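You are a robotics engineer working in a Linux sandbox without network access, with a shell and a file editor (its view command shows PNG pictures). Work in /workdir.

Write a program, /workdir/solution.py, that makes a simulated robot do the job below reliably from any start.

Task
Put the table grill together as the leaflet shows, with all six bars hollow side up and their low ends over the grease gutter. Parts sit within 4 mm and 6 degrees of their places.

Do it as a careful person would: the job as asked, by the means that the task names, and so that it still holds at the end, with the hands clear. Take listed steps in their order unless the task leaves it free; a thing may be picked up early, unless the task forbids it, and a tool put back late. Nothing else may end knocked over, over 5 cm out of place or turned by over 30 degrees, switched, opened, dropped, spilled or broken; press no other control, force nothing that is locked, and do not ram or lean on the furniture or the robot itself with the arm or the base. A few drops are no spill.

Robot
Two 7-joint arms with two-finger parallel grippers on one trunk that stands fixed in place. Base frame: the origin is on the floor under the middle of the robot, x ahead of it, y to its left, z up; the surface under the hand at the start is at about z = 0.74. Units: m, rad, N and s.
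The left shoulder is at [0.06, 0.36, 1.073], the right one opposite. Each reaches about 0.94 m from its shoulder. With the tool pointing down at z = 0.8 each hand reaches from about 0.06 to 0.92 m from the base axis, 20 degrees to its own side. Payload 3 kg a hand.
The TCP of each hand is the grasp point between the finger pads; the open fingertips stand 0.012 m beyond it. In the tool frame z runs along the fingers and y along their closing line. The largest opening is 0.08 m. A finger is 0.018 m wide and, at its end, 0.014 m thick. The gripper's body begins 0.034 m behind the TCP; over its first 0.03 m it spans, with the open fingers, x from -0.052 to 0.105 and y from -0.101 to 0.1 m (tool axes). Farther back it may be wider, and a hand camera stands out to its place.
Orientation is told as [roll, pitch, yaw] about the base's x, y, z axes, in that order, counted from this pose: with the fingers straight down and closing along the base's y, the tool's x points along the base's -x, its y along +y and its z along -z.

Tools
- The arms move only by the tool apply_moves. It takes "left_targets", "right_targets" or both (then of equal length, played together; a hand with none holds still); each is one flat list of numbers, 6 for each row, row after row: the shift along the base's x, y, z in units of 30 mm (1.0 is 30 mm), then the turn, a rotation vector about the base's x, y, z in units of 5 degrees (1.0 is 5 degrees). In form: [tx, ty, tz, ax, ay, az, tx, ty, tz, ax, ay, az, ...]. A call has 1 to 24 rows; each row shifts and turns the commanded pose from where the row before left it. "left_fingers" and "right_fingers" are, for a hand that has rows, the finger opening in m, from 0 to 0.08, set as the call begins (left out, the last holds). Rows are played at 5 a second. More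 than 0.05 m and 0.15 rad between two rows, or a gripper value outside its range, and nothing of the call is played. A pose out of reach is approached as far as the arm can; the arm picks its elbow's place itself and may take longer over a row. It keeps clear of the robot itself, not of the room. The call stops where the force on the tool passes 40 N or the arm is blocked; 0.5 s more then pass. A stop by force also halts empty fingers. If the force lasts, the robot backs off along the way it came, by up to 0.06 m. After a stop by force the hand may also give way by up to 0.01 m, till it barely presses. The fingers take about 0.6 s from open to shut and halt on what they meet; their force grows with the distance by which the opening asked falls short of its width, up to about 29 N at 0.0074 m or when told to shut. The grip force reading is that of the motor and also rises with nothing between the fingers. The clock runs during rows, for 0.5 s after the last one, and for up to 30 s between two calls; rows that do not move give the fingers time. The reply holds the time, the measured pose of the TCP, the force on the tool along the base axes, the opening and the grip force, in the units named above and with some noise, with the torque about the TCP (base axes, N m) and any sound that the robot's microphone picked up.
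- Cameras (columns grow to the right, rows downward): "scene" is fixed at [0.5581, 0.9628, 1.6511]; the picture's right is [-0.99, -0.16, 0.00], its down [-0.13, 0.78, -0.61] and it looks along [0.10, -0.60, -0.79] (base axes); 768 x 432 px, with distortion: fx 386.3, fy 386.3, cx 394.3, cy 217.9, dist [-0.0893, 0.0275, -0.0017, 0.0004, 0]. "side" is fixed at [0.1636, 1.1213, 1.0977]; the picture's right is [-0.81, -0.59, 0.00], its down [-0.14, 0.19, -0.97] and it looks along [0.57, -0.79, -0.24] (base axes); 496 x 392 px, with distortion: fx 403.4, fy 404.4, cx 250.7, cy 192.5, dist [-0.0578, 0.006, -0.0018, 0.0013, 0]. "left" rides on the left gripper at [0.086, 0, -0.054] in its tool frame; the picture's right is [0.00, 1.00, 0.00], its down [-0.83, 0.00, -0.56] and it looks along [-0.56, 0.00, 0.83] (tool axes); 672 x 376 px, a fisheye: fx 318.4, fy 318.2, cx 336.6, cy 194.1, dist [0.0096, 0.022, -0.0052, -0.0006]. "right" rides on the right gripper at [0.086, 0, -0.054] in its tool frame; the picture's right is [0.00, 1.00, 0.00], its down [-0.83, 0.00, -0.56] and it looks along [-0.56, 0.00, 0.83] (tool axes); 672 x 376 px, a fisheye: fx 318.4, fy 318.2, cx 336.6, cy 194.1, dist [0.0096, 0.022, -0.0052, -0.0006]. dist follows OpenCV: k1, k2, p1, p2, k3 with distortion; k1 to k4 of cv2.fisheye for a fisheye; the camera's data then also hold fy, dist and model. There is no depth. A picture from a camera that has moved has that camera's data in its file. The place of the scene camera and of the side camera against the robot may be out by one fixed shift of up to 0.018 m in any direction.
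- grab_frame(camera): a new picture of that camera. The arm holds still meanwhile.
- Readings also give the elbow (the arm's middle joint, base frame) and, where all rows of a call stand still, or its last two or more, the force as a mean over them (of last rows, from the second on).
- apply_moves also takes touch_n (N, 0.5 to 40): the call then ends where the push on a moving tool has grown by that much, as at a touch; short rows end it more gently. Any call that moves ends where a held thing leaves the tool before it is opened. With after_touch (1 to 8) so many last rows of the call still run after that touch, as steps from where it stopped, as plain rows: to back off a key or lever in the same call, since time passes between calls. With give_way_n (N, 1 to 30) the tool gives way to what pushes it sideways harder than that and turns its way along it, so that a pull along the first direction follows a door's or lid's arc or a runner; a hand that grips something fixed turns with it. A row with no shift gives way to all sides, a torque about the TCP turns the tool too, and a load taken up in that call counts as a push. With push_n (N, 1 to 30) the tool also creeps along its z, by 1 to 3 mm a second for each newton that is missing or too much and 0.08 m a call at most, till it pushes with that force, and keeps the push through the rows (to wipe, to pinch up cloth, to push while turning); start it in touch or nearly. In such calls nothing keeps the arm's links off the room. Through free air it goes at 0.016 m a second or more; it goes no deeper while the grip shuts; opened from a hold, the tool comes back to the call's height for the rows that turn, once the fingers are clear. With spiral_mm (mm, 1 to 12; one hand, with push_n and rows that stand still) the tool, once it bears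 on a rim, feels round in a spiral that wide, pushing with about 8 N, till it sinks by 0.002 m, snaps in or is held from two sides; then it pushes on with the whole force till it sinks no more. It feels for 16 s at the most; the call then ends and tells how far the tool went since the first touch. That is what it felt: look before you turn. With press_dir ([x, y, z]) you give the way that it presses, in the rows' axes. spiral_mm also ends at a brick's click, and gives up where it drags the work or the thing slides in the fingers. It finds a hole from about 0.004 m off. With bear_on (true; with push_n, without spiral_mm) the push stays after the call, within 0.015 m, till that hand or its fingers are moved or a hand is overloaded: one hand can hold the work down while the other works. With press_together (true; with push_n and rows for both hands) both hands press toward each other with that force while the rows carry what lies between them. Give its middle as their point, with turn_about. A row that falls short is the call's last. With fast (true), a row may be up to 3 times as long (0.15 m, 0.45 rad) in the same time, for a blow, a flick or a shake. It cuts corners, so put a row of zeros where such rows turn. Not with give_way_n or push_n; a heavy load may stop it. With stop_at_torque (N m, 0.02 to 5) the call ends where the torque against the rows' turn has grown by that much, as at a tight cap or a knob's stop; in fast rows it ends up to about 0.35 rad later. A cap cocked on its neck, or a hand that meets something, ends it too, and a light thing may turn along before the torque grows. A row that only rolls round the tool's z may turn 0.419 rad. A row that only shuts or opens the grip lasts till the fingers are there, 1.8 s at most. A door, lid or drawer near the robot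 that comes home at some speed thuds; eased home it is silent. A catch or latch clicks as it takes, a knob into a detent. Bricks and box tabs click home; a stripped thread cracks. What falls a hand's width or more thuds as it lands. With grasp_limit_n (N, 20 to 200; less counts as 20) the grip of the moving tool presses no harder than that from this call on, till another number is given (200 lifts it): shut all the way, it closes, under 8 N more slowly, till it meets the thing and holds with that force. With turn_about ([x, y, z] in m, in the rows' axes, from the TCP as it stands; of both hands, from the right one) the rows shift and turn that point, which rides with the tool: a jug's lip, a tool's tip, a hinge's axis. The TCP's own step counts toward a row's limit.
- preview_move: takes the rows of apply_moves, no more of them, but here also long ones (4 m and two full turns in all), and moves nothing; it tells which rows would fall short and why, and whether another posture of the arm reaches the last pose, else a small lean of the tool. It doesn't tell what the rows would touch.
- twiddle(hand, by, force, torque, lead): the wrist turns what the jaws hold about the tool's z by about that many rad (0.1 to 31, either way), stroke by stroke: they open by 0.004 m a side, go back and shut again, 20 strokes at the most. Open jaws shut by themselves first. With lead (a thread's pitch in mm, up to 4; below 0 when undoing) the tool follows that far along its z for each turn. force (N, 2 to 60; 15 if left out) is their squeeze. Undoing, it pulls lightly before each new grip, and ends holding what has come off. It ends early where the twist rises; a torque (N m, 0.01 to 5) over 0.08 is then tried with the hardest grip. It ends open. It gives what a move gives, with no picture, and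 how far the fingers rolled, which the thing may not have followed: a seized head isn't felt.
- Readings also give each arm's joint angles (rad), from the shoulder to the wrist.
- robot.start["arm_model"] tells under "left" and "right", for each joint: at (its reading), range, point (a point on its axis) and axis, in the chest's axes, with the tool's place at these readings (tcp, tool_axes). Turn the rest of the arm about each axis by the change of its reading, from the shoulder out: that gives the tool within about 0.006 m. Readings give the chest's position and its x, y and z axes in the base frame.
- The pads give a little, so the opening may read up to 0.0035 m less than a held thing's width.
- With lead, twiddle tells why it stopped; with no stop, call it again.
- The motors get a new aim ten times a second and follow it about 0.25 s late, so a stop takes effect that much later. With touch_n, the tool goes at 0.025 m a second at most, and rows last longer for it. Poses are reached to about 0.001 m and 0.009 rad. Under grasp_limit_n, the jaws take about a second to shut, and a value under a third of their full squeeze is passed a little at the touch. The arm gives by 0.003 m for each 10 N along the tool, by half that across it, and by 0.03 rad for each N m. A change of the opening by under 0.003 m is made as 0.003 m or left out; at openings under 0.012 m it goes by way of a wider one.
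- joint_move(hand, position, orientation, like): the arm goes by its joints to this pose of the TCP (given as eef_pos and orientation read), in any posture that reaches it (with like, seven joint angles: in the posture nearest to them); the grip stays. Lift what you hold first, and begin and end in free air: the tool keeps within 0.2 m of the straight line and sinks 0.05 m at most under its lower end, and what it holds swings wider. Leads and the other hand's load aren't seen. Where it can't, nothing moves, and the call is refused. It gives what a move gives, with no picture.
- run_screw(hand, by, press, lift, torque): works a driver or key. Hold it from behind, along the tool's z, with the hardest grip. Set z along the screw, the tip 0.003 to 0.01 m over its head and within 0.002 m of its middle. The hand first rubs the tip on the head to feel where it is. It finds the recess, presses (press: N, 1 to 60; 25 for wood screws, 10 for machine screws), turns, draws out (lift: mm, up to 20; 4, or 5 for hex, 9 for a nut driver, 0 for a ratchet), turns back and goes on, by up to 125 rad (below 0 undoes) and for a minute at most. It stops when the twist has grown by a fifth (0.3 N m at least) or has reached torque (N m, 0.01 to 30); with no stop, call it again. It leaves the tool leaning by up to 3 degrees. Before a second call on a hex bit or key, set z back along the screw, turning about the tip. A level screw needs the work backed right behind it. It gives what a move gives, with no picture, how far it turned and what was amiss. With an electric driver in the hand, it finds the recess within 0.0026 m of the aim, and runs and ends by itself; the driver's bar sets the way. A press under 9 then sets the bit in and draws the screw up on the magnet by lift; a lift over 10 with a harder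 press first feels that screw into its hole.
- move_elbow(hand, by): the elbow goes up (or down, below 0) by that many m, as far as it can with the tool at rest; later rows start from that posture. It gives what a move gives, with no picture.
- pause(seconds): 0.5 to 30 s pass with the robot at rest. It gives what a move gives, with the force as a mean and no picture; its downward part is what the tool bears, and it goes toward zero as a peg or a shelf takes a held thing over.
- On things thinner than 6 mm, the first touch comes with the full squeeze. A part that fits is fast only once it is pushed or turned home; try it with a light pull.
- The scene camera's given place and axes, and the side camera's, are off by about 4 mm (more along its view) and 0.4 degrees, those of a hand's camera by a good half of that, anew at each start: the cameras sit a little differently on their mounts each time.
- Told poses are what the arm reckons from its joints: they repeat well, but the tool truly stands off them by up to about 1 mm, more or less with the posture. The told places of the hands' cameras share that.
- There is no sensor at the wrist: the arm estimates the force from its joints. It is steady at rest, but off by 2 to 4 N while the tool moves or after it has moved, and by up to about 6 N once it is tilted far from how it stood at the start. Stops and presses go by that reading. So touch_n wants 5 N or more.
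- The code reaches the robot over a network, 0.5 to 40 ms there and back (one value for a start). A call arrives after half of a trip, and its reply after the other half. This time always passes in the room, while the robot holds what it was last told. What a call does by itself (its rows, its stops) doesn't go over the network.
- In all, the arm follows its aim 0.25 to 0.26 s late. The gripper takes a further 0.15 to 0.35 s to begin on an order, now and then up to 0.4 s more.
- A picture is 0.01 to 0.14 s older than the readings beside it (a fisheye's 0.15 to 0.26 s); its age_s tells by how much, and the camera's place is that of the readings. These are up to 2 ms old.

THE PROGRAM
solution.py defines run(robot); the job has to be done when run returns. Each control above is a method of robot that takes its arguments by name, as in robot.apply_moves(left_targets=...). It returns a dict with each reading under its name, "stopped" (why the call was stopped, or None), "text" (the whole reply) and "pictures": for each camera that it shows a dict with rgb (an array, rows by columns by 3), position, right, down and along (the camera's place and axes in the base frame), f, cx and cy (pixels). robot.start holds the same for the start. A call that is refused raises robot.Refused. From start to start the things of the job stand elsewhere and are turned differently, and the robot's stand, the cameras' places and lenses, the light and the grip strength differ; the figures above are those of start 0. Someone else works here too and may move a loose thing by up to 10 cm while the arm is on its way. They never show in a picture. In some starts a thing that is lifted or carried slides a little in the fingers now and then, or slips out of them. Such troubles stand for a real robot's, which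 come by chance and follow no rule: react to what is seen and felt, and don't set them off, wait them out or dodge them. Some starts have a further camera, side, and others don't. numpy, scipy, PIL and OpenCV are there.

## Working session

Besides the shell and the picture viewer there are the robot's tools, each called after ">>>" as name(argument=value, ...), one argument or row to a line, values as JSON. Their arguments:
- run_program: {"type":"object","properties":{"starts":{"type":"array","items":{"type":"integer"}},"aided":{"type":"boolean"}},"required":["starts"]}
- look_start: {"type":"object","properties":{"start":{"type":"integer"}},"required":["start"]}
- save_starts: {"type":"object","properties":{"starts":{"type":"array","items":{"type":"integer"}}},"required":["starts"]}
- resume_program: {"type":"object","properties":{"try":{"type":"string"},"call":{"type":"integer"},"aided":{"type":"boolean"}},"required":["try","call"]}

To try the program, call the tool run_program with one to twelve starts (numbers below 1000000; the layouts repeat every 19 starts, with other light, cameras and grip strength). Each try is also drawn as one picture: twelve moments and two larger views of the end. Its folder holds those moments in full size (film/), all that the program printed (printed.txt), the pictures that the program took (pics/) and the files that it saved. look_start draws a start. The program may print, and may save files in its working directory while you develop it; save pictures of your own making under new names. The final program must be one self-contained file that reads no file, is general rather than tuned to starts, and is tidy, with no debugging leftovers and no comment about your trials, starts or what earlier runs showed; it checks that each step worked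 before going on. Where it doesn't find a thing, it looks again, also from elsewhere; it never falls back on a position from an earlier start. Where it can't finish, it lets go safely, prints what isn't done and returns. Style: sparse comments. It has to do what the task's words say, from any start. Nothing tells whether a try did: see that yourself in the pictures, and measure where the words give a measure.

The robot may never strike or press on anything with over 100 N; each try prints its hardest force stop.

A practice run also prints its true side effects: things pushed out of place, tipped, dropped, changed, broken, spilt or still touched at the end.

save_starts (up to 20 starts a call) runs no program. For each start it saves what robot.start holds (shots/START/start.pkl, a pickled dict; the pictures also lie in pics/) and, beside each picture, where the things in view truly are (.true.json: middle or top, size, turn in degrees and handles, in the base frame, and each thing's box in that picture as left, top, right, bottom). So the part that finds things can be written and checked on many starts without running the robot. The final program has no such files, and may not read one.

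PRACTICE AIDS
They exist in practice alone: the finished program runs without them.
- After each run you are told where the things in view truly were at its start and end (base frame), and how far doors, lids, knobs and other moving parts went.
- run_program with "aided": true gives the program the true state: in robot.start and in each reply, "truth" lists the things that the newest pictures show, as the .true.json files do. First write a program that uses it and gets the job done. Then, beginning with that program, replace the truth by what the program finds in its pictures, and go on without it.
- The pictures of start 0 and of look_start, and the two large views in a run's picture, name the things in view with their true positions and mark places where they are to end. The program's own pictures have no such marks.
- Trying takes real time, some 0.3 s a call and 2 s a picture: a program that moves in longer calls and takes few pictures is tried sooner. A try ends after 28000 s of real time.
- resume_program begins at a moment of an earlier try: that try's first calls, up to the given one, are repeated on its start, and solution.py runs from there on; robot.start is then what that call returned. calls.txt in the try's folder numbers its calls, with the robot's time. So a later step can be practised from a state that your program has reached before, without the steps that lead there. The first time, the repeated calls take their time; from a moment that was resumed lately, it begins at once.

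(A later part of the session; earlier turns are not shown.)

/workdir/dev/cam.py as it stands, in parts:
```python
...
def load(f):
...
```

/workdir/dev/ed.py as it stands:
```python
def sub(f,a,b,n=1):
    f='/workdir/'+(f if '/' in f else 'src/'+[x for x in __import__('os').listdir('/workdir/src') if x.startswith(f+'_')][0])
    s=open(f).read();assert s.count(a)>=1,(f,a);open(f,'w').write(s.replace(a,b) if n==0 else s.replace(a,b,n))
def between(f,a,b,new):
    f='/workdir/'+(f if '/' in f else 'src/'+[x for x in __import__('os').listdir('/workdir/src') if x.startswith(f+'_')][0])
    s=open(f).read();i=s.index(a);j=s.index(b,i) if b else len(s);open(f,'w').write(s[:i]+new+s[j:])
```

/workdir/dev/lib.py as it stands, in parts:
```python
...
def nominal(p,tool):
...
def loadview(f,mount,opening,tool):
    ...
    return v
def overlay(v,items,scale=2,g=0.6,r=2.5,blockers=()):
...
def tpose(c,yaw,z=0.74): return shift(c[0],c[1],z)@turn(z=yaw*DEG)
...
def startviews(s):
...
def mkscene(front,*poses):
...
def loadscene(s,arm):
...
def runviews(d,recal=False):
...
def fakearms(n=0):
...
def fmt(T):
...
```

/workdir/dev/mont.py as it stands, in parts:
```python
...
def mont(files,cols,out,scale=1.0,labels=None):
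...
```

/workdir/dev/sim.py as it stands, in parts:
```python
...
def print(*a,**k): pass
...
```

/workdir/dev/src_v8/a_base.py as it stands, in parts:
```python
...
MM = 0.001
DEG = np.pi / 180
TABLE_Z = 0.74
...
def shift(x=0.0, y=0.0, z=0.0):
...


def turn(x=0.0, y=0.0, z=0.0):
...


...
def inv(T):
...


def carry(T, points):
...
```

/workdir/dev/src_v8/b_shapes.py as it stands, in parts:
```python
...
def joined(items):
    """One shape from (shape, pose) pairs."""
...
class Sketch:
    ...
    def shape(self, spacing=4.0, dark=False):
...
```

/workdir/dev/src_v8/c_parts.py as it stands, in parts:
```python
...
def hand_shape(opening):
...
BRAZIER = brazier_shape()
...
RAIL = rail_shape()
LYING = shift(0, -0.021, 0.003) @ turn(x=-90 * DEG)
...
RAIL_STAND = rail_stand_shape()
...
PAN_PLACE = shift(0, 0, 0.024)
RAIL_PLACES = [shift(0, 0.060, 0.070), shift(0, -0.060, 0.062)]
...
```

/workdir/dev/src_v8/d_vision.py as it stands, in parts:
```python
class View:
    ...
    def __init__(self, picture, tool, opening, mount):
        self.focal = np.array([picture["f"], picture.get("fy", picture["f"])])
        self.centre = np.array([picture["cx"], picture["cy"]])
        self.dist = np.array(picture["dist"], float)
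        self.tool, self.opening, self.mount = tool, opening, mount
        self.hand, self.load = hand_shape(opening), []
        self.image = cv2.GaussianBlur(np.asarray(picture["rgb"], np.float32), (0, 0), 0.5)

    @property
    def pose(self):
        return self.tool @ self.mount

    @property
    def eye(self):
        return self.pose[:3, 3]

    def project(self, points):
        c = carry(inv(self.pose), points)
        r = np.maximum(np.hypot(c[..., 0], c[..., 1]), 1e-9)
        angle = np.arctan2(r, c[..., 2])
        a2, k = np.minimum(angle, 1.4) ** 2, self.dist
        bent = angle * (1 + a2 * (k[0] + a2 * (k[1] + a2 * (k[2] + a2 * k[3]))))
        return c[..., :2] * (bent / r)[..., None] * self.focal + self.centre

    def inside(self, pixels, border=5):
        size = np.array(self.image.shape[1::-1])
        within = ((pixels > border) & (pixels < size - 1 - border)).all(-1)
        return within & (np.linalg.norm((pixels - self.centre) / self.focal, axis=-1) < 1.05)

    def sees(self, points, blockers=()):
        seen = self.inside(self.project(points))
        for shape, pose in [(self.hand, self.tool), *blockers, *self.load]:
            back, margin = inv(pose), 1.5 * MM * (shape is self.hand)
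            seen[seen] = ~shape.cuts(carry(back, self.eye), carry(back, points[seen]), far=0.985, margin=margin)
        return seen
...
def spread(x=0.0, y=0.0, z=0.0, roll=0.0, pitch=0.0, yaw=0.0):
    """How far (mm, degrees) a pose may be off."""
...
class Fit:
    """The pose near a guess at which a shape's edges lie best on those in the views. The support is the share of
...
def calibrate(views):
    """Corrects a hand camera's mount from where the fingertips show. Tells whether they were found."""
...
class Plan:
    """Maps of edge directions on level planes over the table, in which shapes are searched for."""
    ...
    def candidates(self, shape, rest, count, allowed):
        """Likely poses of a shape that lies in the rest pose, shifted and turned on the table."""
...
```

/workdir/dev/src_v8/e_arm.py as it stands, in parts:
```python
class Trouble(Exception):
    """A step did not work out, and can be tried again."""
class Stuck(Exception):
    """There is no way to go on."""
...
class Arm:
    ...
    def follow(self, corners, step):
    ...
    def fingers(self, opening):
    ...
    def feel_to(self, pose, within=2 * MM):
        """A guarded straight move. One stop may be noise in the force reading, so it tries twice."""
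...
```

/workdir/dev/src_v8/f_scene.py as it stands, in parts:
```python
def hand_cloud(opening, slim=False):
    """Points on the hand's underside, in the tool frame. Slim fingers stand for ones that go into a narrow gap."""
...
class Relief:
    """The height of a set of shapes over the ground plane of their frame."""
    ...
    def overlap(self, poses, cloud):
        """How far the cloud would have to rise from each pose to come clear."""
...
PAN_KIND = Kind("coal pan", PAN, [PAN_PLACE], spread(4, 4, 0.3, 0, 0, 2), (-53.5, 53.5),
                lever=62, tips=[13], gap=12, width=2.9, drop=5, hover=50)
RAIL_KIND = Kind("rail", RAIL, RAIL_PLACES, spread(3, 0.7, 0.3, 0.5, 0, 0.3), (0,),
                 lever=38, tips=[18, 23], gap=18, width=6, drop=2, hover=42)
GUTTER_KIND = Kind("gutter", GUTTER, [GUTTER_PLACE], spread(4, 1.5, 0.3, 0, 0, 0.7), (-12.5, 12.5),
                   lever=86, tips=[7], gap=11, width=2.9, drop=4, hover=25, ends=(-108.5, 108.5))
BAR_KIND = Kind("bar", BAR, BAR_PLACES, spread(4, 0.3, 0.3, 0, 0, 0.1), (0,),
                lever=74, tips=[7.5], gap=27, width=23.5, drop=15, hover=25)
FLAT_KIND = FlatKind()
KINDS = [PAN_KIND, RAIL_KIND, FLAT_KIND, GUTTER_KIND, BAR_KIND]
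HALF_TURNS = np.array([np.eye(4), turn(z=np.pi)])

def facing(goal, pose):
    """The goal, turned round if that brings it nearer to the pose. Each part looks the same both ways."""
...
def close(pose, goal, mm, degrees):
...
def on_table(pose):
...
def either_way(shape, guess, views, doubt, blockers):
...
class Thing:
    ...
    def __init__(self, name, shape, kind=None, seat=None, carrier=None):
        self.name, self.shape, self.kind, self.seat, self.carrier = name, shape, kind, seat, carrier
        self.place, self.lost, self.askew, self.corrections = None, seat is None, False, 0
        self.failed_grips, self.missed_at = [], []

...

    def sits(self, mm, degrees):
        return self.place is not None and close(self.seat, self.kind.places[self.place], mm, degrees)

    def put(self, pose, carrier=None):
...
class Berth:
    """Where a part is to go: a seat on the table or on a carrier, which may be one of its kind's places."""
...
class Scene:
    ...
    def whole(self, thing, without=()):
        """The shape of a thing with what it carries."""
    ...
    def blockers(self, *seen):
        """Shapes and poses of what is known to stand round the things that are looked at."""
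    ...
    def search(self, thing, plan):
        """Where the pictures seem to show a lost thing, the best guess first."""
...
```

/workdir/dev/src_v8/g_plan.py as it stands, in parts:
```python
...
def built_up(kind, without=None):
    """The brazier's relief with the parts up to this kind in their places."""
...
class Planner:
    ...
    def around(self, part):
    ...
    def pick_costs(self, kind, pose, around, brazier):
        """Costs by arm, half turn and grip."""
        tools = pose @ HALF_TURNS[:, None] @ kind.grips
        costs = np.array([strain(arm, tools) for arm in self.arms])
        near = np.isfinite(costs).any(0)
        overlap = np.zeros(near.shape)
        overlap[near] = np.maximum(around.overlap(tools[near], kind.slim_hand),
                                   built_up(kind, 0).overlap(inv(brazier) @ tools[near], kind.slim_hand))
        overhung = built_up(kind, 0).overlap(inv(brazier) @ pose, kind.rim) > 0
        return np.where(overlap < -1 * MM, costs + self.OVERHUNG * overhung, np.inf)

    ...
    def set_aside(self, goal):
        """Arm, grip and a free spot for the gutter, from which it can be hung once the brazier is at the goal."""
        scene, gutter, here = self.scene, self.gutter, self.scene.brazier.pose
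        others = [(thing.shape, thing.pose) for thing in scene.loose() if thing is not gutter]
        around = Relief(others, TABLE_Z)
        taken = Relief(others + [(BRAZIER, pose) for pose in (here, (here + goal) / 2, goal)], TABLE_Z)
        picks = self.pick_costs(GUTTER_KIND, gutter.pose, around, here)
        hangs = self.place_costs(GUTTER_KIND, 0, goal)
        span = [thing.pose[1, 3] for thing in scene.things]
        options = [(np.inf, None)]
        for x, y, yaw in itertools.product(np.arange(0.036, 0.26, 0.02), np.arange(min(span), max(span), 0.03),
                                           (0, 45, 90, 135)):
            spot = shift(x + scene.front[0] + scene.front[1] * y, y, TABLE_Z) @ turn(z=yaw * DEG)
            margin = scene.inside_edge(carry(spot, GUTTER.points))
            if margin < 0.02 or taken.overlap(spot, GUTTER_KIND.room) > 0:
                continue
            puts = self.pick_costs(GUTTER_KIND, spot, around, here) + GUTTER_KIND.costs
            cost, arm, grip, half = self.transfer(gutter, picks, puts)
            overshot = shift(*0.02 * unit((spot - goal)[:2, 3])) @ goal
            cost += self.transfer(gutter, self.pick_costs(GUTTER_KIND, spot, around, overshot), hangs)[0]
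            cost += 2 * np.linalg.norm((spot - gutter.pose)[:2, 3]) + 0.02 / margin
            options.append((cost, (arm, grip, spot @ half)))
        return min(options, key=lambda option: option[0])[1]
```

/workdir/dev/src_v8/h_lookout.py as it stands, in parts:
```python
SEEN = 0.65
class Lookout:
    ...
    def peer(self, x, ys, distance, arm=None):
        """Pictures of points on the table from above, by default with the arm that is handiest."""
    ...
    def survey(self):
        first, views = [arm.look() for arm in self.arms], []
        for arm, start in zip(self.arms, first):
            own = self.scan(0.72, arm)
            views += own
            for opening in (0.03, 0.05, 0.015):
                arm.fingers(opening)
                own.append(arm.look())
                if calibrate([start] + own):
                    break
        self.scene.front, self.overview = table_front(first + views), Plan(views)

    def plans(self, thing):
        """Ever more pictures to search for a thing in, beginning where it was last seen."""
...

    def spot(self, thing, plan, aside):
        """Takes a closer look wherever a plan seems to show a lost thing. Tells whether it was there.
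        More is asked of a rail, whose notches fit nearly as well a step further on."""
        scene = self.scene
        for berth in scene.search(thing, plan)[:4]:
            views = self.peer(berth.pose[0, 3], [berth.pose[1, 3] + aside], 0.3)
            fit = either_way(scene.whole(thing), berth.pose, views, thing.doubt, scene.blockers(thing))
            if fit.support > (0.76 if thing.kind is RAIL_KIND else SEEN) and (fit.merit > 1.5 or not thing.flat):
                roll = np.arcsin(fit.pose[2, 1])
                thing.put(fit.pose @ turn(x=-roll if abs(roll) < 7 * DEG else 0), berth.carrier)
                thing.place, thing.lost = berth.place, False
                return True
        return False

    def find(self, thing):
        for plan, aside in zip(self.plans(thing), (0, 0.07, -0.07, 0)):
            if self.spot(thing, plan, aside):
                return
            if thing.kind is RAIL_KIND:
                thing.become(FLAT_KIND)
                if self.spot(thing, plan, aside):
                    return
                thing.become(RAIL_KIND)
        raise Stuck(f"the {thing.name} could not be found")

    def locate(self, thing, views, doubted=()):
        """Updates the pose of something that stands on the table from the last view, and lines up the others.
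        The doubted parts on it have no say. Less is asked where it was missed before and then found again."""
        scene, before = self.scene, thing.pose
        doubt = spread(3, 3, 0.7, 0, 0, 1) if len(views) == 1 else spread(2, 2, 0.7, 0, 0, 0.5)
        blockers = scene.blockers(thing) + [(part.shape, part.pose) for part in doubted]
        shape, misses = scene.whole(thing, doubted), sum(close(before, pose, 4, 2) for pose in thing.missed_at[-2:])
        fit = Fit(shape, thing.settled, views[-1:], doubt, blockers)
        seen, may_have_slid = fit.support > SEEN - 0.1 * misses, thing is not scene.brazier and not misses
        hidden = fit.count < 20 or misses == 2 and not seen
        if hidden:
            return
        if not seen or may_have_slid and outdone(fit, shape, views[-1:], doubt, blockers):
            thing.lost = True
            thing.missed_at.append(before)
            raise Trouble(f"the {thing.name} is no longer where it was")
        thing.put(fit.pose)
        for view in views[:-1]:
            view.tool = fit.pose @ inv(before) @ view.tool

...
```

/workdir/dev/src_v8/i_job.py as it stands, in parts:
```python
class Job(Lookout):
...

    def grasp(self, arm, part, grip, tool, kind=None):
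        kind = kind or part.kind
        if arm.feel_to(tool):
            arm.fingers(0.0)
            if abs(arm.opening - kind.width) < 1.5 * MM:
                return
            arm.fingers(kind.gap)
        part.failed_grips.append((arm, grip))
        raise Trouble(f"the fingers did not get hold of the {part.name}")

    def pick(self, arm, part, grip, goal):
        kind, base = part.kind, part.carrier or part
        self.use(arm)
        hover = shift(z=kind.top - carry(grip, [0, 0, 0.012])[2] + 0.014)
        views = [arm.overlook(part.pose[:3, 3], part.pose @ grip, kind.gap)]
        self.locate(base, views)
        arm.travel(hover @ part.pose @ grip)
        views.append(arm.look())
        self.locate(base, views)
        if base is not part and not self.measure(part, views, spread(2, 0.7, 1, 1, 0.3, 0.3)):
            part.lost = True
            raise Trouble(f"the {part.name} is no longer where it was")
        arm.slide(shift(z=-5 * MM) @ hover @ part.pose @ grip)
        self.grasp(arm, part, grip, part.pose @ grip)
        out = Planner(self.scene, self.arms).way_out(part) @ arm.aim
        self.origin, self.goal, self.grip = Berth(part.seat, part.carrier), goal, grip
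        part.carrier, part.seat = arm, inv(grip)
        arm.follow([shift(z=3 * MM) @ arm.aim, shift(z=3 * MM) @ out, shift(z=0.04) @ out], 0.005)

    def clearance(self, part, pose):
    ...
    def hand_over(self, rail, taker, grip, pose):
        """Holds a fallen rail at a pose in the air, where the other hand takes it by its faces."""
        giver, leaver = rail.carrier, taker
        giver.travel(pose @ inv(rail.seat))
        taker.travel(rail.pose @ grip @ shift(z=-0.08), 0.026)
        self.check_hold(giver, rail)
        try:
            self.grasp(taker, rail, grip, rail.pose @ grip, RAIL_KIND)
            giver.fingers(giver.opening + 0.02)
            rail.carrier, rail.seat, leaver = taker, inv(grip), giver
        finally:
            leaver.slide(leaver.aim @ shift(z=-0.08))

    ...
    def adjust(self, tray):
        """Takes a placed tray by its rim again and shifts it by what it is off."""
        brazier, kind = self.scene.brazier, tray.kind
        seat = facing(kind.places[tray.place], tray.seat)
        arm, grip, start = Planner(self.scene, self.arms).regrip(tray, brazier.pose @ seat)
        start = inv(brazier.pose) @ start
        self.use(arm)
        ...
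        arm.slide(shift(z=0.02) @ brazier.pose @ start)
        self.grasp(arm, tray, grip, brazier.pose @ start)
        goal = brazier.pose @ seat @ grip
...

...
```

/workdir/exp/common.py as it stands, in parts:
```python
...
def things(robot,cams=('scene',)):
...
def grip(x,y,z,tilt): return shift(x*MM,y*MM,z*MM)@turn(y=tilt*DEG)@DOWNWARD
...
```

```bash
cd /workdir && cat >> dev/lib.py <<'P'
def cleanviews(run,n):
    """Views of a run without log, by picture number; the openings are taken as 0.08."""
    d=glob.glob('/workdir/runs/'+run+'*')[0];S=dict(zip(('left','right'),startviews(n)));V={}
    told={a:v.mount.copy() for a,v in S.items()}
    for f in sorted(glob.glob(d+'/pics/*.png')):
        k,a=os.path.basename(f)[:-4].split('_')
        if a in S and k!='000':
            p=json.load(open(f[:-4]+'.json'));V[int(k)]=loadview(f,S[a].mount,0.08,nominal(p,np.eye(4))@inv(told[a]));V[int(k)].arm=a
    for a in S:
        own=[v for v in V.values() if v.arm==a][:4];own[3].opening=0.03;own[3].hand=hand_shape(0.03);print(a,calibrate(own))
    return V
P
cat > dev/t50.py <<'P'
from lib import *
V=cleanviews('080_start389',389)
st=tpose([0.824,0.303],6);br=tpose([0.695,0.062],-85)@shift(y=0.018)
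st=Fit(RAIL_STAND,st,[V[190],V[197]],spread(3,3,.5,0,0,1)).pose
bl=[(RAIL_STAND,st),(BRAZIER,br)]
best=[]
for roll in (-45,-30,-15,0,15,30,45):
    g=shift(0.764,0.307,0.769)@turn(z=15*DEG)@turn(x=roll*DEG)@shift(z=-0.021)
    f=Fit(RAIL,g,[V[190],V[197],V[181]],spread(4,4,4,8,2,1.5),bl)
    print(roll,fmt(inv(g)@f.pose),'roll %.1f'%(np.arcsin(f.pose[2,1])/DEG),'%.2f %.2f'%(f.support,f.merit));best.append((f.merit,f.pose))
T=max(best,key=lambda b:b[0])[1];print(fmt(T));np.save('lean389.npy',np.array([T,st,br]))
for k in (190,197,181,201,212,179):
    f=Fit(RAIL,T,[V[k]],spread(4,4,8,8,2,1.5),bl);print(k,fmt(inv(T)@f.pose),'%.2f %.2f n %d'%(f.support,f.merit,f.count))
mont([overlay(V[k],[(RAIL,T)],blockers=bl)[:,300:1000] for k in (190,197)],2,'m1.png')
P
cd dev && OMP_NUM_THREADS=1 python3 t50.py
```

```text
left True
right True
-45 [-0.1  3.2 -0.6] [ 7.7 -0.6 -0.7] roll -37.3 0.85 1.58
-30 [-0.1 -2.5 -0.7] [-7.2 -0.7 -0.6] roll -37.2 0.85 1.58
-15 [-1.3 -8.   1.1] [-22.1  -0.8  -0.6] roll -37.1 0.85 1.59
0 [-2.8 -0.1 -4.2] [-16.6  -0.8  -0.4] roll -16.6 0.62 1.09
15 [ 5.2 -2.6  1.1] [-28.3  -1.1   0. ] roll -13.3 0.46 0.86
30 [-1.8  5.7 14.1] [ 8.1 -0.2 -0.2] roll 38.1 0.28 0.47
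45 [-2.8 -2.8 -6.4] [1.4 4.5 0.2] roll 46.4 0.27 0.50
[766.1 294.2 751.8] [-36.7  -5.7  14. ]
190 [ 1.6  0.2 -0.1] [-0.2  0.1  0.1] 0.87 1.71 n 210
197 [ 1.2 -0.1 -0.7] [-0.5  0.3  0.2] 0.88 1.67 n 209
181 [-0.9  0.4 -0.3] [0.2 0.8 0.6] 0.88 1.71 n 210
201 [ 1.4 -0.5 -0.4] [0.1 0.3 0.2] 0.91 1.83 n 209
212 [ 1.6  0.7 -0.6] [0.4 0.5 0.3] 0.87 1.67 n 184
179 [ 2.4 -0.8  0.5] [-0.4  0.   0.1] 1.00 1.92 n 203
```

View /workdir/dev/m1.png

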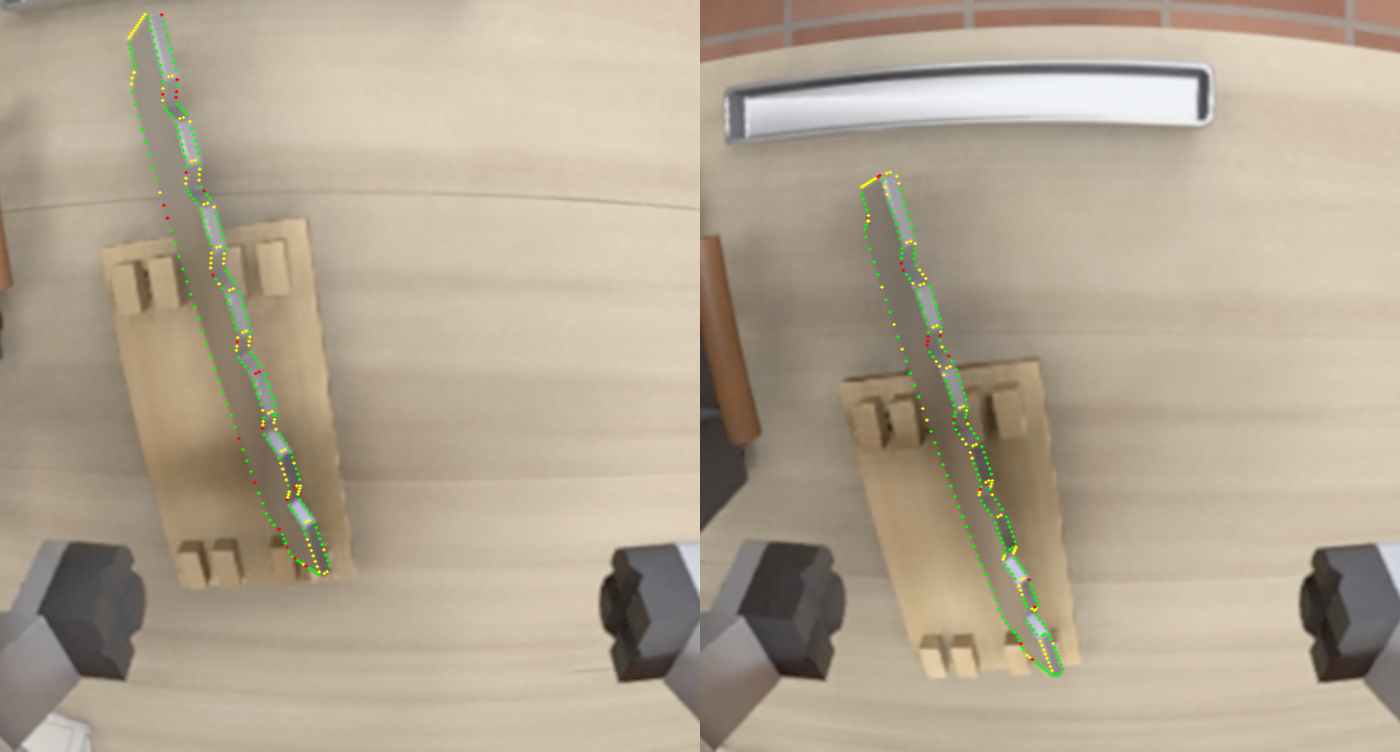

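```bash
cd /workdir && grep -n "def joined" -A16 src/b_shapes.py; grep -n "\.flat\b\|FLAT_KIND\|\.doubt\|\.settled\|\.become\|\.gap" src/*.py | cut -c1-150
```

```text
38:def joined(items):
39-    """One shape from (shape, pose) pairs."""
40-    edges = [np.c_[carry(T, s.points), np.hstack([v @ T[:3, :3].T for v in (s.tangents, s.n1, s.n2)]), s.shades]
41-             for s, T in items]
42-    return Shape([(T @ frame, half) for s, T in items for frame, half in s.boxes], np.vstack(edges))
43-
44-
45-class Sketch:
46-    """Builds a shape from measures in mm."""
47-
48-    def __init__(self):
49-        self.boxes, self.lines = [], []
50-
51-    def solid(self, lo, hi, frame=np.eye(4)):
52-        lo, hi = np.array(lo) * MM, np.array(hi) * MM
53-        self.boxes.append((frame @ shift(*(lo + hi) / 2), np.abs(hi - lo) / 2))
54-
src/f_scene.py:48:        self.gap, self.width, self.drop, self.hover = gap * MM, width * MM, drop * MM, hover * MM
src/f_scene.py:49:        self.hand, self.slim_hand = hand_cloud(self.gap), hand_cloud(self.gap, slim=True)
src/f_scene.py:81:FLAT_KIND = FlatKind()
src/f_scene.py:82:KINDS = [PAN_KIND, RAIL_KIND, FLAT_KIND, GUTTER_KIND, BAR_KIND]
src/f_scene.py:135:        return self.kind is FLAT_KIND
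src/f_scene.py:140:        return self.pose if self.flat else on_table(self.pose)
src/f_scene.py:144:        return spread(4, 4, 8, 8, 2, 1.5) if self.flat else spread(4, 4, 0.7, 0, 0, 1.5)
src/f_scene.py:238:        if thing.flat:
src/f_scene.py:251:                fit = either_way(shape, berth.pose, [view], thing.doubt, others)
src/g_plan.py:25:PRESSES = np.array([shift(x, 0, FLAT_KIND.top) @ turn(z=yaw * DEG) @ turn(y=tilt * DEG) @ TIPS
src/g_plan.py:187:        if kind is FLAT_KIND:
src/g_plan.py:202:        costs = self.pick_costs(FLAT_KIND, pose, self.around(rail), self.scene.brazier.pose)
src/g_plan.py:203:        return (costs + FLAT_KIND.costs + self.shunned(rail, FLAT_KIND.grips))[self.arms.index(self.rail_arm())]
src/g_plan.py:208:        return costs.min() < np.inf and (self.rail_arm(), rail, HALF_TURNS[half] @ FLAT_KIND.grips[grip], None)
src/g_plan.py:256:        if self.scene.next_kind() is FLAT_KIND:
src/g_plan.py:257:            parts += [rail for rail in self.scene.todo(FLAT_KIND) if not self.lift_flat(rail)]
src/g_plan.py:282:        hemmed = (around.depths(start, FLAT_KIND.rim) > 0).sum()
src/g_plan.py:288:                    or (around.depths(track, FLAT_KIND.rim) > 0).sum(1).max() > hemmed):
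src/h_lookout.py:61:            fit = either_way(scene.whole(thing), berth.pose, views, thing.doubt, scene.blockers(thing))
src/h_lookout.py:62:            if fit.support > (0.76 if thing.kind is RAIL_KIND else SEEN) and (fit.merit > 1.5 or not thing.flat):
src/h_lookout.py:74:                thing.become(FLAT_KIND)
src/h_lookout.py:77:                thing.become(RAIL_KIND)
src/h_lookout.py:87:        fit = Fit(shape, thing.settled, views[-1:], doubt, blockers)
src/i_job.py:18:            arm.fingers(kind.gap)
src/i_job.py:26:        views = [arm.overlook(part.pose[:3, 3], part.pose @ grip, kind.gap)]
src/i_job.py:80:        arm.fingers(part.kind.gap)
src/i_job.py:111:        if giver.opening > FLAT_KIND.width / 2:
src/i_job.py:119:            rail.become(RAIL_KIND)
src/i_job.py:127:        if part.flat:
src/i_job.py:145:        views = [arm.overlook(brazier.pose[:3, 3] + 0.06 * UP, brazier.pose @ start, kind.gap)]
src/i_job.py:199:        views = [arm.overlook(part.pose[:3, 3], part.pose @ dip, PRESS_OPENING if part.flat else DIP_OPENING)]
src/i_job.py:201:        arm.travel(shift(z=0.028) @ part.settled @ dip)
src/i_job.py:205:        if part.flat:
src/i_job.py:206:            arm.feel_to(shift(z=-6 * MM) @ part.settled @ dip)
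src/i_job.py:208:        if part.flat or arm.feel_to(part.settled @ dip, 4 * MM):
src/i_job.py:218:            pull = self.drags < self.DRAGS and (planner.slide_out if part.flat else planner.draw_out)(part)
```

```bash
cd /workdir/dev && python3 - <<'P'
from ed import *
sub('f','''KINDS = [PAN_KIND, RAIL_KIND, FLAT_KIND, GUTTER_KIND, BAR_KIND]
''','''RAIL_KINDS = [RAIL_KIND, FLAT_KIND]
KINDS = [PAN_KIND, *RAIL_KINDS, GUTTER_KIND, BAR_KIND]
''')
sub('f','''        self.name, self.shape, self.kind, self.seat, self.carrier = name, shape, kind, seat, carrier
''','''        self.name, self.shape, self.seat, self.carrier = name, shape, seat, carrier
        self.become(kind)
''')
between('f','''    @property
    def settled(self):''','''    def sits(self''','''    @property
    def settled(self):
        """The pose of a loose thing. All but a rail stand level on the table."""
        return self.pose if self.kind in RAIL_KINDS else on_table(self.pose)

    def doubt(self, berth):
        fallen = self.kind in RAIL_KINDS and berth.carrier is None
        return spread(4, 4, 8, 8, 2, 1.5) if fallen else spread(4, 4, 0.7, 0, 0, 1.5)

    def become(self, kind, lean=0.0):
        """A leaning rail keeps an upright pose over its foot, where fingers that open wide enough will right it."""
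        self.kind = kind
        if lean:
            self.shape, self.gap = joined([(kind.shape, turn(x=lean))]), kind.gap + 2 * kind.top * abs(np.sin(lean))
            self.hand = hand_cloud(self.gap)
        elif kind:
            self.shape, self.gap, self.hand = kind.shape, kind.gap, kind.slim_hand

''')
sub('f','''        if thing.flat:
            poses = plan.candidates(shape, shift(z=TABLE_Z + 0.012), 3, free)
            berths = [Berth(pose @ shift(0.036 * notches)) for pose in poses for notches in range(-2, 3)]
''','''        if thing.kind in RAIL_KINDS:
            poses = plan.candidates(shape, shift(z=TABLE_Z + (0.012 if thing.flat else 0.004)), 3, free)
            leans = [np.eye(4)] if thing.flat else LEANS
            berths = [Berth(pose @ shift(0.036 * step) @ lean)
                      for pose, step, lean in itertools.product(poses, range(-2, 3), leans)]
''')
sub('f','''HALF_TURNS = np.array''','''LEANS = [shift(z=RAIL_KIND.top) @ turn(x=roll * DEG) @ shift(z=-RAIL_KIND.top) for roll in (-25, 25)]
HALF_TURNS = np.array''')
sub('f','thing.doubt, others)','thing.doubt(berth), others)')
between('h','''    def spot(self''','''    def locate(''','''    def spot(self, thing, plan, aside):
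        """Takes a closer look wherever a plan seems to show a lost thing. Tells whether it was there.
        More is asked of a rail, whose notches fit nearly as well a step further on."""
        scene = self.scene
        for berth in scene.search(thing, plan)[:4]:
            views = self.peer(berth.pose[0, 3], [berth.pose[1, 3] + aside], 0.3)
            fit = either_way(scene.whole(thing), berth.pose, views, thing.doubt(berth), scene.blockers(thing))
            roll, fallen = np.arcsin(fit.pose[2, 1]), thing.kind in RAIL_KINDS and berth.carrier is None
            seen = fit.support > (0.76 if thing.kind is RAIL_KIND else SEEN) and (fit.merit > 1.5 or not fallen)
            if seen and abs(roll) < 46 * DEG:
                tilted = thing.flat and abs(roll) > 7 * DEG
                thing.put(fit.pose @ turn(x=0 if tilted else -roll), berth.carrier)
                thing.become(thing.kind, roll if fallen and not thing.flat else 0)
                thing.place, thing.lost = berth.place, False
                return True
        return False

    def find(self, thing):
        for plan, aside in zip(self.plans(thing), (0, 0.07, -0.07, 0)):
            for kind in RAIL_KINDS if thing.kind in RAIL_KINDS else [thing.kind]:
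                thing.become(kind)
                if self.spot(thing, plan, aside):
                    return
        raise Stuck(f"the {thing.name} could not be found")

''')
P
cd /workdir; grep -n "pick_costs" src/*.py | cut -c1-170
```

```text
src/g_plan.py:71:    def pick_costs(self, kind, pose, around, brazier):
src/g_plan.py:104:        picks = [self.pick_costs(kind, part.pose, self.around(part), brazier).min(1) for part in parts]
src/g_plan.py:142:        picks = self.pick_costs(GUTTER_KIND, self.gutter.pose, self.around(self.gutter), self.scene.brazier.pose)
src/g_plan.py:177:    def transfer(self, part, pick_costs, place_costs):
src/g_plan.py:179:        total = pick_costs[:, :, None] + place_costs[:, None]
src/g_plan.py:193:        picks = self.pick_costs(kind, part.pose, self.around(part), brazier) + self.shunned(part, kind.grips)
src/g_plan.py:202:        costs = self.pick_costs(FLAT_KIND, pose, self.around(rail), self.scene.brazier.pose)
src/g_plan.py:272:            after = self.pick_costs(kind, end, self.around(tray), scene.brazier.pose) + kind.costs
src/g_plan.py:305:        picks = self.pick_costs(GUTTER_KIND, gutter.pose, around, here)
src/g_plan.py:315:            puts = self.pick_costs(GUTTER_KIND, spot, around, here) + GUTTER_KIND.costs
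src/g_plan.py:318:            cost += self.transfer(gutter, self.pick_costs(GUTTER_KIND, spot, around, overshot), hangs)[0]
```

```bash
cd /workdir/dev && python3 - <<'P'
from ed import *
sub('g','''    def pick_costs(self, kind, pose, around, brazier):
        """Costs by arm, half turn and grip."""
''','''    def pick_costs(self, part, pose, brazier):
        """Costs by arm, half turn and grip."""
        kind = part.kind
''')
sub('g','''np.maximum(around.overlap(tools[near], kind.slim_hand),
                                   built_up(kind, 0).overlap(inv(brazier) @ tools[near], kind.slim_hand))''',
'''np.maximum(self.around(part).overlap(tools[near], part.hand),
                                   built_up(kind, 0).overlap(inv(brazier) @ tools[near], part.hand))''')
sub('g','self.pick_costs(kind, part.pose, self.around(part), brazier)','self.pick_costs(part, part.pose, brazier)',0)
sub('g','self.pick_costs(GUTTER_KIND, self.gutter.pose, self.around(self.gutter), self.scene.brazier.pose)','self.pick_costs(self.gutter, self.gutter.pose, self.scene.brazier.pose)')
sub('g','self.pick_costs(FLAT_KIND, pose, self.around(rail), self.scene.brazier.pose)','self.pick_costs(rail, pose, self.scene.brazier.pose)')
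sub('g','self.pick_costs(kind, end, self.around(tray), scene.brazier.pose)','self.pick_costs(tray, end, scene.brazier.pose)')
sub('g','self.pick_costs(GUTTER_KIND, gutter.pose, around, here)','self.pick_costs(gutter, gutter.pose, here)')
sub('g','self.pick_costs(GUTTER_KIND, spot, around, here)','self.pick_costs(gutter, spot, here)')
sub('g','self.pick_costs(GUTTER_KIND, spot, around, overshot)','self.pick_costs(gutter, spot, overshot)')
sub('g','''        around = Relief(others, TABLE_Z)
''','')
sub('i','''            arm.fingers(kind.gap)
        part.failed''','''            arm.fingers(opening)
        part.failed''')
sub('i','''        kind = kind or part.kind
        if arm.feel_to(tool):
            arm.fingers(0.0)
            if abs(arm.opening - kind.width) < 1.5 * MM:
''','''        width, opening = (kind or part.kind).width, kind.gap if kind else part.gap
        if arm.feel_to(tool):
            arm.fingers(0.0)
            if abs(arm.opening - width) < 1.5 * MM:
''')
sub('i','part.pose @ grip, kind.gap)]','part.pose @ grip, part.gap)]')
sub('i','''        part.carrier, part.seat = arm, inv(grip)
        arm.follow([shift(z=3 * MM) @ arm.aim, shift(z=3 * MM) @ out, shift(z=0.04) @ out], 0.005)
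''','''        part.become(kind)
        part.carrier, part.seat = arm, inv(grip)
        if not arm.follow([shift(z=3 * MM) @ arm.aim, shift(z=3 * MM) @ out, shift(z=0.04) @ out], 0.005):
            arm.fingers(0.0)
''')
P
cd /workdir; sed -n '/def set_aside/,$p' src/g_plan.py | head -12; grep -n "def around" -A6 src/g_plan.py
```

```text
    def set_aside(self, goal):
        """Arm, grip and a free spot for the gutter, from which it can be hung once the brazier is at the goal."""
        scene, gutter, here = self.scene, self.gutter, self.scene.brazier.pose
        others = [(thing.shape, thing.pose) for thing in scene.loose() if thing is not gutter]
        taken = Relief(others + [(BRAZIER, pose) for pose in (here, (here + goal) / 2, goal)], TABLE_Z)
        picks = self.pick_costs(gutter, gutter.pose, here)
        hangs = self.place_costs(GUTTER_KIND, 0, goal)
        span = [thing.pose[1, 3] for thing in scene.things]
        options = [(np.inf, None)]
        for x, y, yaw in itertools.product(np.arange(0.036, 0.26, 0.02), np.arange(min(span), max(span), 0.03),
                                           (0, 45, 90, 135)):
            spot = shift(x + scene.front[0] + scene.front[1] * y, y, TABLE_Z) @ turn(z=yaw * DEG)
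65:    def around(self, part):
66-        if part not in self.reliefs:
67-            later = KINDS[KINDS.index(part.kind):] + [None]
68-            self.reliefs[part] = self.scene.relief([t for t in self.scene.loose() if t is not part and t.kind in later])
69-        return self.reliefs[part]
70-
71-    def pick_costs(self, part, pose, brazier):
```

```bash
cd /workdir/dev && python3 - <<'P'
from ed import *
sub('g','def pick_costs(self, part, pose, brazier):','def pick_costs(self, part, pose, around, brazier):')
sub('g','np.maximum(self.around(part).overlap(tools[near], part.hand),','np.maximum(around.overlap(tools[near], part.hand),')
sub('g','self.pick_costs(part, part.pose, brazier)','self.pick_costs(part, part.pose, self.around(part), brazier)',0)
sub('g','self.pick_costs(self.gutter, self.gutter.pose, self.scene.brazier.pose)','self.pick_costs(self.gutter, self.gutter.pose, self.around(self.gutter), self.scene.brazier.pose)')
sub('g','self.pick_costs(rail, pose, self.scene.brazier.pose)','self.pick_costs(rail, pose, self.around(rail), self.scene.brazier.pose)')
sub('g','self.pick_costs(tray, end, scene.brazier.pose)','self.pick_costs(tray, end, self.around(tray), scene.brazier.pose)')
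sub('g','self.pick_costs(gutter, gutter.pose, here)','self.pick_costs(gutter, gutter.pose, around, here)')
sub('g','self.pick_costs(gutter, spot, here)','self.pick_costs(gutter, spot, around, here)')
sub('g','self.pick_costs(gutter, spot, overshot)','self.pick_costs(gutter, spot, around, overshot)')
sub('g','''        taken = Relief(others + [(BRAZIER''','''        around = Relief(others, TABLE_Z)
        taken = Relief(others + [(BRAZIER''')
between('i','    def grasp(','    def pick(','''    def grasp(self, arm, part, grip, tool, width):
        if arm.feel_to(tool):
            opening = arm.opening
            arm.fingers(0.0)
            if abs(arm.opening - width) < 1.5 * MM:
                return
            arm.fingers(opening)
        part.failed_grips.append((arm, grip))
        raise Trouble(f"the fingers did not get hold of the {part.name}")

''')
sub('i','self.grasp(arm, part, grip, part.pose @ grip)','self.grasp(arm, part, grip, part.pose @ grip, kind.width)')
sub('i','rail.pose @ grip, RAIL_KIND)','rail.pose @ grip, RAIL_KIND.width)')
sub('i','self.grasp(arm, tray, grip, brazier.pose @ start)','self.grasp(arm, tray, grip, brazier.pose @ start, kind.width)')
P
cd /workdir; diff -r dev/src_v8 src | grep -c '^[<>]'
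cat > dev/t51.py <<'P'
from lib import *
V=cleanviews('080_start389',389)
T,st,br=np.load('lean389.npy')
S=mkscene((0.57,0),br,tpose([0.733,-0.281],-95+90),st,None,tpose([0.603,0.308],-90))
pan,r0,r1=S.parts[:3]
pan.seat,pan.carrier,pan.place=PAN_PLACE,S.brazier,0
r0.seat,r0.carrier,r0.place=RAIL_PLACES[1],S.brazier,1
r1.put(r1.pose);r1.lost=True
for ks in ((179,181),(199,201),(210,212),(190,197)):
    P=Plan([V[k] for k in ks])
    for kind in RAIL_KINDS:
        r1.become(kind);t=time.process_time();B=S.search(r1,P);t=time.process_time()-t
        print(ks,'flat' if r1.flat else 'rail','%.0fs'%t,len(B))
        for b in B[:4]:
            f=either_way(S.whole(r1),b.pose,[V[190]],r1.doubt(b),S.blockers(r1))
            Q=f.pose@(LYING if r1.flat else np.eye(4))
            print('    ',b.carrier and b.carrier.name,'roll %.0f'%(np.arcsin(f.pose[2,1])/DEG),fmt(inv(facing(T,Q))@Q),'%.2f %.2f'%(f.support,f.merit))
P
cd dev && OMP_NUM_THREADS=1 python3 t51.py
```

```text
100
left True
right True
(179, 181) rail 6s 2
     brazier roll -0 [ -38.1 -210.5  -85.4] [ 31.3 -25.4  78.2] 0.58 0.90
     None roll 22 [120.8 330.5 232. ] [ 59.2   3.7 -13.9] 0.67 1.23
(179, 181) flat 3s 6
     None roll -11 [ -0.4 -33.9  22. ] [-63.9  -0.6  -0.9] 0.52 0.96
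     None roll -10 [120.2 309.4 233.2] [-62.3  14.6  -4.7] 0.70 1.17
     None roll -10 [ 52.  323.1 244.8] [-62.2  14.4  -4.5] 0.73 1.24
     None roll -10 [ 88.5 312.1 238.8] [-62.7  15.   -5.2] 0.72 1.29
(199, 201) rail 6s 0
(199, 201) flat 3s 0
(210, 212) rail 4s 11
     None roll 37 [-1.6 -0.2 -0.1] [ 0.2 -0.1  0.1] 0.87 1.71
     None roll -37 [-70.5  -0.4   1.5] [-0.   0.4  0.1] 0.72 1.37
     None roll -37 [-34.5  -0.3   1.1] [-0.1  0.3  0.1] 0.75 1.42
     None roll -40 [  2.9 -43.6  21.9] [-77.1  -0.6  -0.3] 0.43 0.80
(210, 212) flat 2s 4
     None roll 20 [-28.1 -13.6 -11.9] [-32.6   2.9   2.4] 0.41 0.80
     None roll 10 [ -82.9 -382.4  282. ] [-116.6    6.   -17.2] 0.66 1.08
     None roll 9 [-113.3 -379.6  276.9] [-116.9    5.4  -16.7] 0.66 1.15
     None roll 24 [-67.6 -17.3   1.2] [-28.8   1.9   1.3] 0.44 0.83
(190, 197) rail 6s 14
     None roll -37 [ 1.6  0.2 -0.1] [-0.2  0.1  0.1] 0.87 1.71
     None roll -28 [-117.4 -275.9  235.8] [-64.7  -3.8 -13.1] 0.67 1.24
     None roll -37 [-69.4   0.5  -0.7] [-0.1 -1.6 -0.6] 0.70 1.29
     None roll 37 [34.2 -0.   0.3] [ 0.1  0.3 -0.1] 0.74 1.40
(190, 197) flat 3s 15
     None roll -13 [157.5 273.9 228.5] [-65.3  15.6  -5.5] 0.79 1.57
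     None roll -10 [113.6 302.7 234.8] [-63.   13.7  -2.9] 0.78 1.49
     None roll -12 [142.3 285.6 230.6] [-64.2  14.3  -3.6] 0.73 1.40
     None roll -12 [ 89.6 292.2 239.7] [-64.5  15.1  -5. ] 0.76 1.41
```

```bash
cd /workdir/dev && python3 - <<'P'
from ed import *
between('f','''        if thing.kind in RAIL_KINDS:
            poses = plan''',None,'''        def rated(berths):
            for berth in berths:
                points = carry(berth.pose, shape.points[::5])
                shown = {view: view.sees(points, others).mean() for view in plan.views}
                view = max(shown, key=lambda view: shown[view] - np.linalg.norm(view.eye - berth.pose[:3, 3]))
                if shown[view] > max(0.3, 0 if berth.carrier else 0.7 * view.sees(points).mean()):
                    fit = either_way(shape, berth.pose, [view], thing.doubt(berth), others)
                    yield fit.merit, berth if berth.carrier else Berth(fit.pose)

        def best(found, least):
            return [berth for merit, berth in sorted(found, key=lambda item: -item[0]) if merit > least]

        height, leans = LIES.get(thing.kind, (0, [np.eye(4)]))
        poses = plan.candidates(shape, shift(z=TABLE_Z + height), 10, free)
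        found = list(rated(Berth(pose @ lean) for pose in poses for lean in leans))
        if thing.kind in RAIL_KINDS:
            found += rated([Berth(berth.pose @ shift(0.036 * notches))
                            for berth in best(found, 0)[:3] for notches in (-2, -1, 1, 2)])
        found += rated(berth for berth in self.berths.get(thing.kind, []) if not any(
            other is thing.shape and close(pose, berth.pose, 15, 180) for other, pose in others))
        return best(found, 0.9)
''')
sub('f','''for roll in (-25, 25)]
''','''for roll in (-25, 25)]
# How high over the table a fallen rail is looked for, and at which leans.
LIES = {RAIL_KIND: (0.004, LEANS), FLAT_KIND: (0.012, [np.eye(4)])}
''')
P
OMP_NUM_THREADS=1 python3 t51.py
```

```text
left True
right True
(179, 181) rail 5s 10
     None roll -37 [ 1.6  0.2 -0.1] [-0.2  0.2  0.1] 0.87 1.71
     None roll -37 [-70.5  -0.4   1.4] [-0.1  0.3  0.1] 0.72 1.37
     None roll -37 [-34.6  -0.3   1.2] [-0.1  0.5  0.2] 0.74 1.40
     None roll -7 [ 34.9 -28.6  13.4] [-43.9  -0.9   0.2] 0.48 0.88
(179, 181) flat 4s 16
     None roll -10 [150.9 300.7 228.2] [-62.6  14.9  -5.1] 0.68 1.17
     None roll 12 [-156.7 -335.6  267.7] [-113.8    6.1  -17.5] 0.62 1.04
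     None roll -10 [217.6 290.7 216.7] [-62.7  15.3  -5.8] 0.71 1.15
     None roll -11 [ -0.4 -33.9  22. ] [-63.9  -0.6  -0.9] 0.52 0.96
(199, 201) rail 6s 2
     None roll -4 [ 166.3 -133.9   83.1] [-34.7  20.1  74.2] 0.00 0.00
     None roll 7 [-143.3  195.9  149.1] [ 37.  -18.6  74.6] 0.00 0.00
(199, 201) flat 3s 4
     None roll -11 [  3.9 -31.9  17.1] [-64.2  -0.2  -0.4] 0.55 1.02
     None roll -10 [-29.  -28.1   8. ] [-63.   -0.9  -1.3] 0.47 0.87
     None roll -11 [ 40.6 -31.6  16.4] [-64.4   0.2   0.3] 0.47 0.85
     None roll -11 [-67.7 -30.3  13.3] [-64.2   0.   -0.1] 0.44 0.80
(210, 212) rail 5s 15
     None roll 37 [-1.6 -0.2 -0.1] [ 0.2 -0.1  0.1] 0.87 1.71
     None roll -37 [-34.4  -0.2   0.9] [-0.1  0.   0.1] 0.74 1.42
     None roll 37 [70.2  0.3  1.2] [ 0.   0.2 -0.1] 0.72 1.38
     None roll 26 [200.8 363.8 241.5] [ 62.2   2.2 -15.7] 0.62 0.97
(210, 212) flat 4s 12
     None roll -36 [146.4 294.9 248.2] [-88.2  17.   -2. ] 0.35 0.91
     None roll 33 [ 3.7 -9.8 -6.2] [-19.8   2.5   1.6] 0.53 0.96
     None roll -42 [ 84.3 313.3 265. ] [-94.8  15.8   0.2] 0.57 1.06
     None roll 41 [-69.7  -2.5 -12.7] [-12.    2.3   1.2] 0.57 1.03
(190, 197) rail 6s 22
     None roll -37 [ 1.6  0.2 -0.1] [-0.2  0.1  0.1] 0.87 1.71
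     None roll -15 [217.3  48.1 -24.9] [-45.2  15.   75.9] 0.00 0.00
     None roll -14 [195.5  -4.4  24.2] [-44.4  15.9  75.6] 0.00 0.00
     None roll -14 [211.7  52.4 -10.9] [-44.7  15.9  75.6] 0.00 0.00
(190, 197) flat 4s 17
     None roll -13 [157.4 273.2 228.6] [-65.3  15.5  -5.3] 0.79 1.58
     None roll -13 [232.3 258.1 215.8] [-65.5  16.   -6.1] 0.77 1.55
     None roll -13 [157.5 273.9 228.5] [-65.3  15.6  -5.5] 0.79 1.57
     None roll -10 [114.4 301.9 234.7] [-63.   13.2  -2. ] 0.79 1.51
```

```bash
cd /workdir/dev && sed -n '76,86p' lib.py | cut -c1-220; cat > t52.py <<'P'
from lib import *
arms=fakearms()
for d in sorted(glob.glob('../runs/06[01]_*')+glob.glob('../runs/079_start408')):
    run=os.path.basename(d);V=runviews(run)
    fits=json.load(open(d+'/fits.json'));snaps=json.load(open(d+'/snaps.json'))
    for i,s in enumerate(snaps[:-1]):
        lost=[k for k,t in enumerate(s['things']) if t['lost']]
        nxt=snaps[i+1]
        if len(lost)==1 and lost[0] in (4,5) and not nxt['things'][lost[0]]['lost']:
            S=loadscene(s,lambda c:{a.name:a for a in arms}[c]);r=S.things[lost[0]];n=nxt['things'][lost[0]]
            true=np.array(n['seat']) if n['carrier'] is None else S.things[n['carrier']].pose@np.array(n['seat'])
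            v=s['view'];last=r.pose[:2,3];P=Plan([V[v],V[v+1]],last-0.18,last+0.18);close_=V[nxt['view']-1];out=[]
            for kind in RAIL_KINDS:
                r.become(kind);res=[]
                for b in S.search(r,P)[:4]:
                    f=either_way(S.whole(r),b.pose,[close_],r.doubt(b),S.blockers(r));roll=np.arcsin(f.pose[2,1])/DEG
                    if abs(roll)<46: res.append((f.merit,f.support,roll,np.linalg.norm((f.pose-true)[:3,3])/MM,b.carrier is not None))
                out.append('%s first %s best %s'%('flat' if r.flat else 'rail',np.round(res[0],2) if res else None,np.round(max(res)[:3],2) if res else None))
            print(run,'flat' if n.get('flat') else 'slot',nxt['view']-v,*out,flush=True);break
P
OMP_NUM_THREADS=1 python3 t52.py 2>&1 | cut -c1-230
```

```text
            pickle.dump(last,open(d+'/mounts.pkl','wb'))
        last=pickle.load(open(d+'/mounts.pkl','rb'))
    class L(dict):
        def __missing__(s,i):
            l=log[i];v=loadview(F[i],last[l['arm']],l['opening'],np.array(l['tool']));v.n=i;s[i]=v;return v
    V=L();V.files=F;V.log=log;V.dir=d;V.mounts=last
    V.fits=json.load(open(d+'/fits.json')) if os.path.exists(d+'/fits.json') else []
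    V.snaps=json.load(open(d+'/snaps.json')) if os.path.exists(d+'/snaps.json') else []
    return V
def runs(*pre): return [os.path.basename(d) for p in pre for d in sorted(glob.glob('/workdir/runs/'+p+'*')) if os.path.exists(d+'/log.json')]
def viewscene(V,i):
060_start152 flat 4 rail first [  1.15   0.66  44.17 239.93   0.  ] best [ 1.15  0.66 44.17] flat first [1.72 0.9  0.04 0.02 0.  ] best [1.72 0.9  0.04]
060_start155 slot 3 rail first [ 1.89  0.99 -0.65 15.29  0.  ] best [ 1.89  0.99 -0.65] flat first [ 0.76  0.44  1.91 41.75  0.  ] best [  1.14   0.55 -11.95]
060_start158 slot 3 rail first [ 1.92  0.98 -1.63 14.19  0.  ] best [ 1.92  0.98 -1.63] flat first [ 0.73  0.39 16.74 50.03  0.  ] best [ 0.73  0.39 16.74]
060_start161 flat 4 rail first [ 0.87  0.5  -0.21 73.53  0.  ] best [ 0.87  0.5  -0.21] flat first [1.76 0.92 1.09 0.01 0.  ] best [1.76 0.92 1.07]
060_start163 slot 3 rail first [ 1.82  0.97 -0.06 14.51  0.  ] best [ 1.82  0.97 -0.06] flat first [ 0.66  0.36 -9.32 48.97  0.  ] best [ 0.66  0.36 -9.32]
060_start166 slot 3 rail first [ 1.94  0.99  0.51 13.54  0.  ] best [ 1.94  0.99 -0.53] flat first [ 0.93  0.48  3.64 34.89  0.  ] best [1.05 0.53 2.16]
061_start153 slot 3 rail first [1.21 0.92 0.   0.   1.  ] best [ 1.95  1.   -1.68] flat first [ 0.77  0.42 -9.51 41.05  0.  ] best [1.12 0.63 3.76]
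061_start154 flat 5 rail first [  0.75   0.49  -0.   322.55   1.  ] best [ 1.17  0.65 15.92] flat first [  1.73   0.87 -16.38   0.13   0.  ] best [  1.78   0.89 -15.77]
061_start156 flat 5 rail first [ 0.9   0.47 -4.66 78.79  0.  ] best [ 0.97  0.48 39.11] flat first [  1.25   0.62 -18.8    4.06   0.  ] best [  1.25   0.62 -18.8 ]
061_start157 slot 4 rail first [ 1.87  0.98  1.87 74.49  0.  ] best [ 1.87  0.99 -0.81] flat first [  1.28   0.7    0.09 107.96   0.  ] best [1.28 0.7  0.09]
061_start159 slot 21 rail first [  0.79   0.54   0.   202.94   1.  ] best [ 0.83  0.48 -0.  ] flat first [  1.15   0.49  -2.35 320.32   0.  ] best [ 1.15  0.49 -2.35]
061_start160 slot 3 rail first [1.45 0.94 5.56 5.48 0.  ] best [1.45 0.94 5.56] flat first [ 0.89  0.47  3.41 40.25  0.  ] best [ 0.93  0.47 -2.2 ]
061_start162 slot 4 rail first [ 1.87  0.99 -0.69 70.97  0.  ] best [ 1.87  0.99 -0.7 ] flat first [  0.87   0.56  -3.65 106.86   0.  ] best [ 1.5   0.8  -1.48]
061_start164 flat 6 rail first [  0.     0.    21.57 170.21   0.  ] best [  0.65   0.31 -29.93] flat first [ 1.86  0.95 -0.63  0.    0.  ] best [ 1.86  0.95 -0.63]
079_start408 flat 4 rail first [  0.77   0.47   0.   248.88   1.  ] best [0.77 0.47 0.  ] flat first [1.78 0.92 0.3  0.04 0.  ] best [1.8  0.93 0.36]
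```

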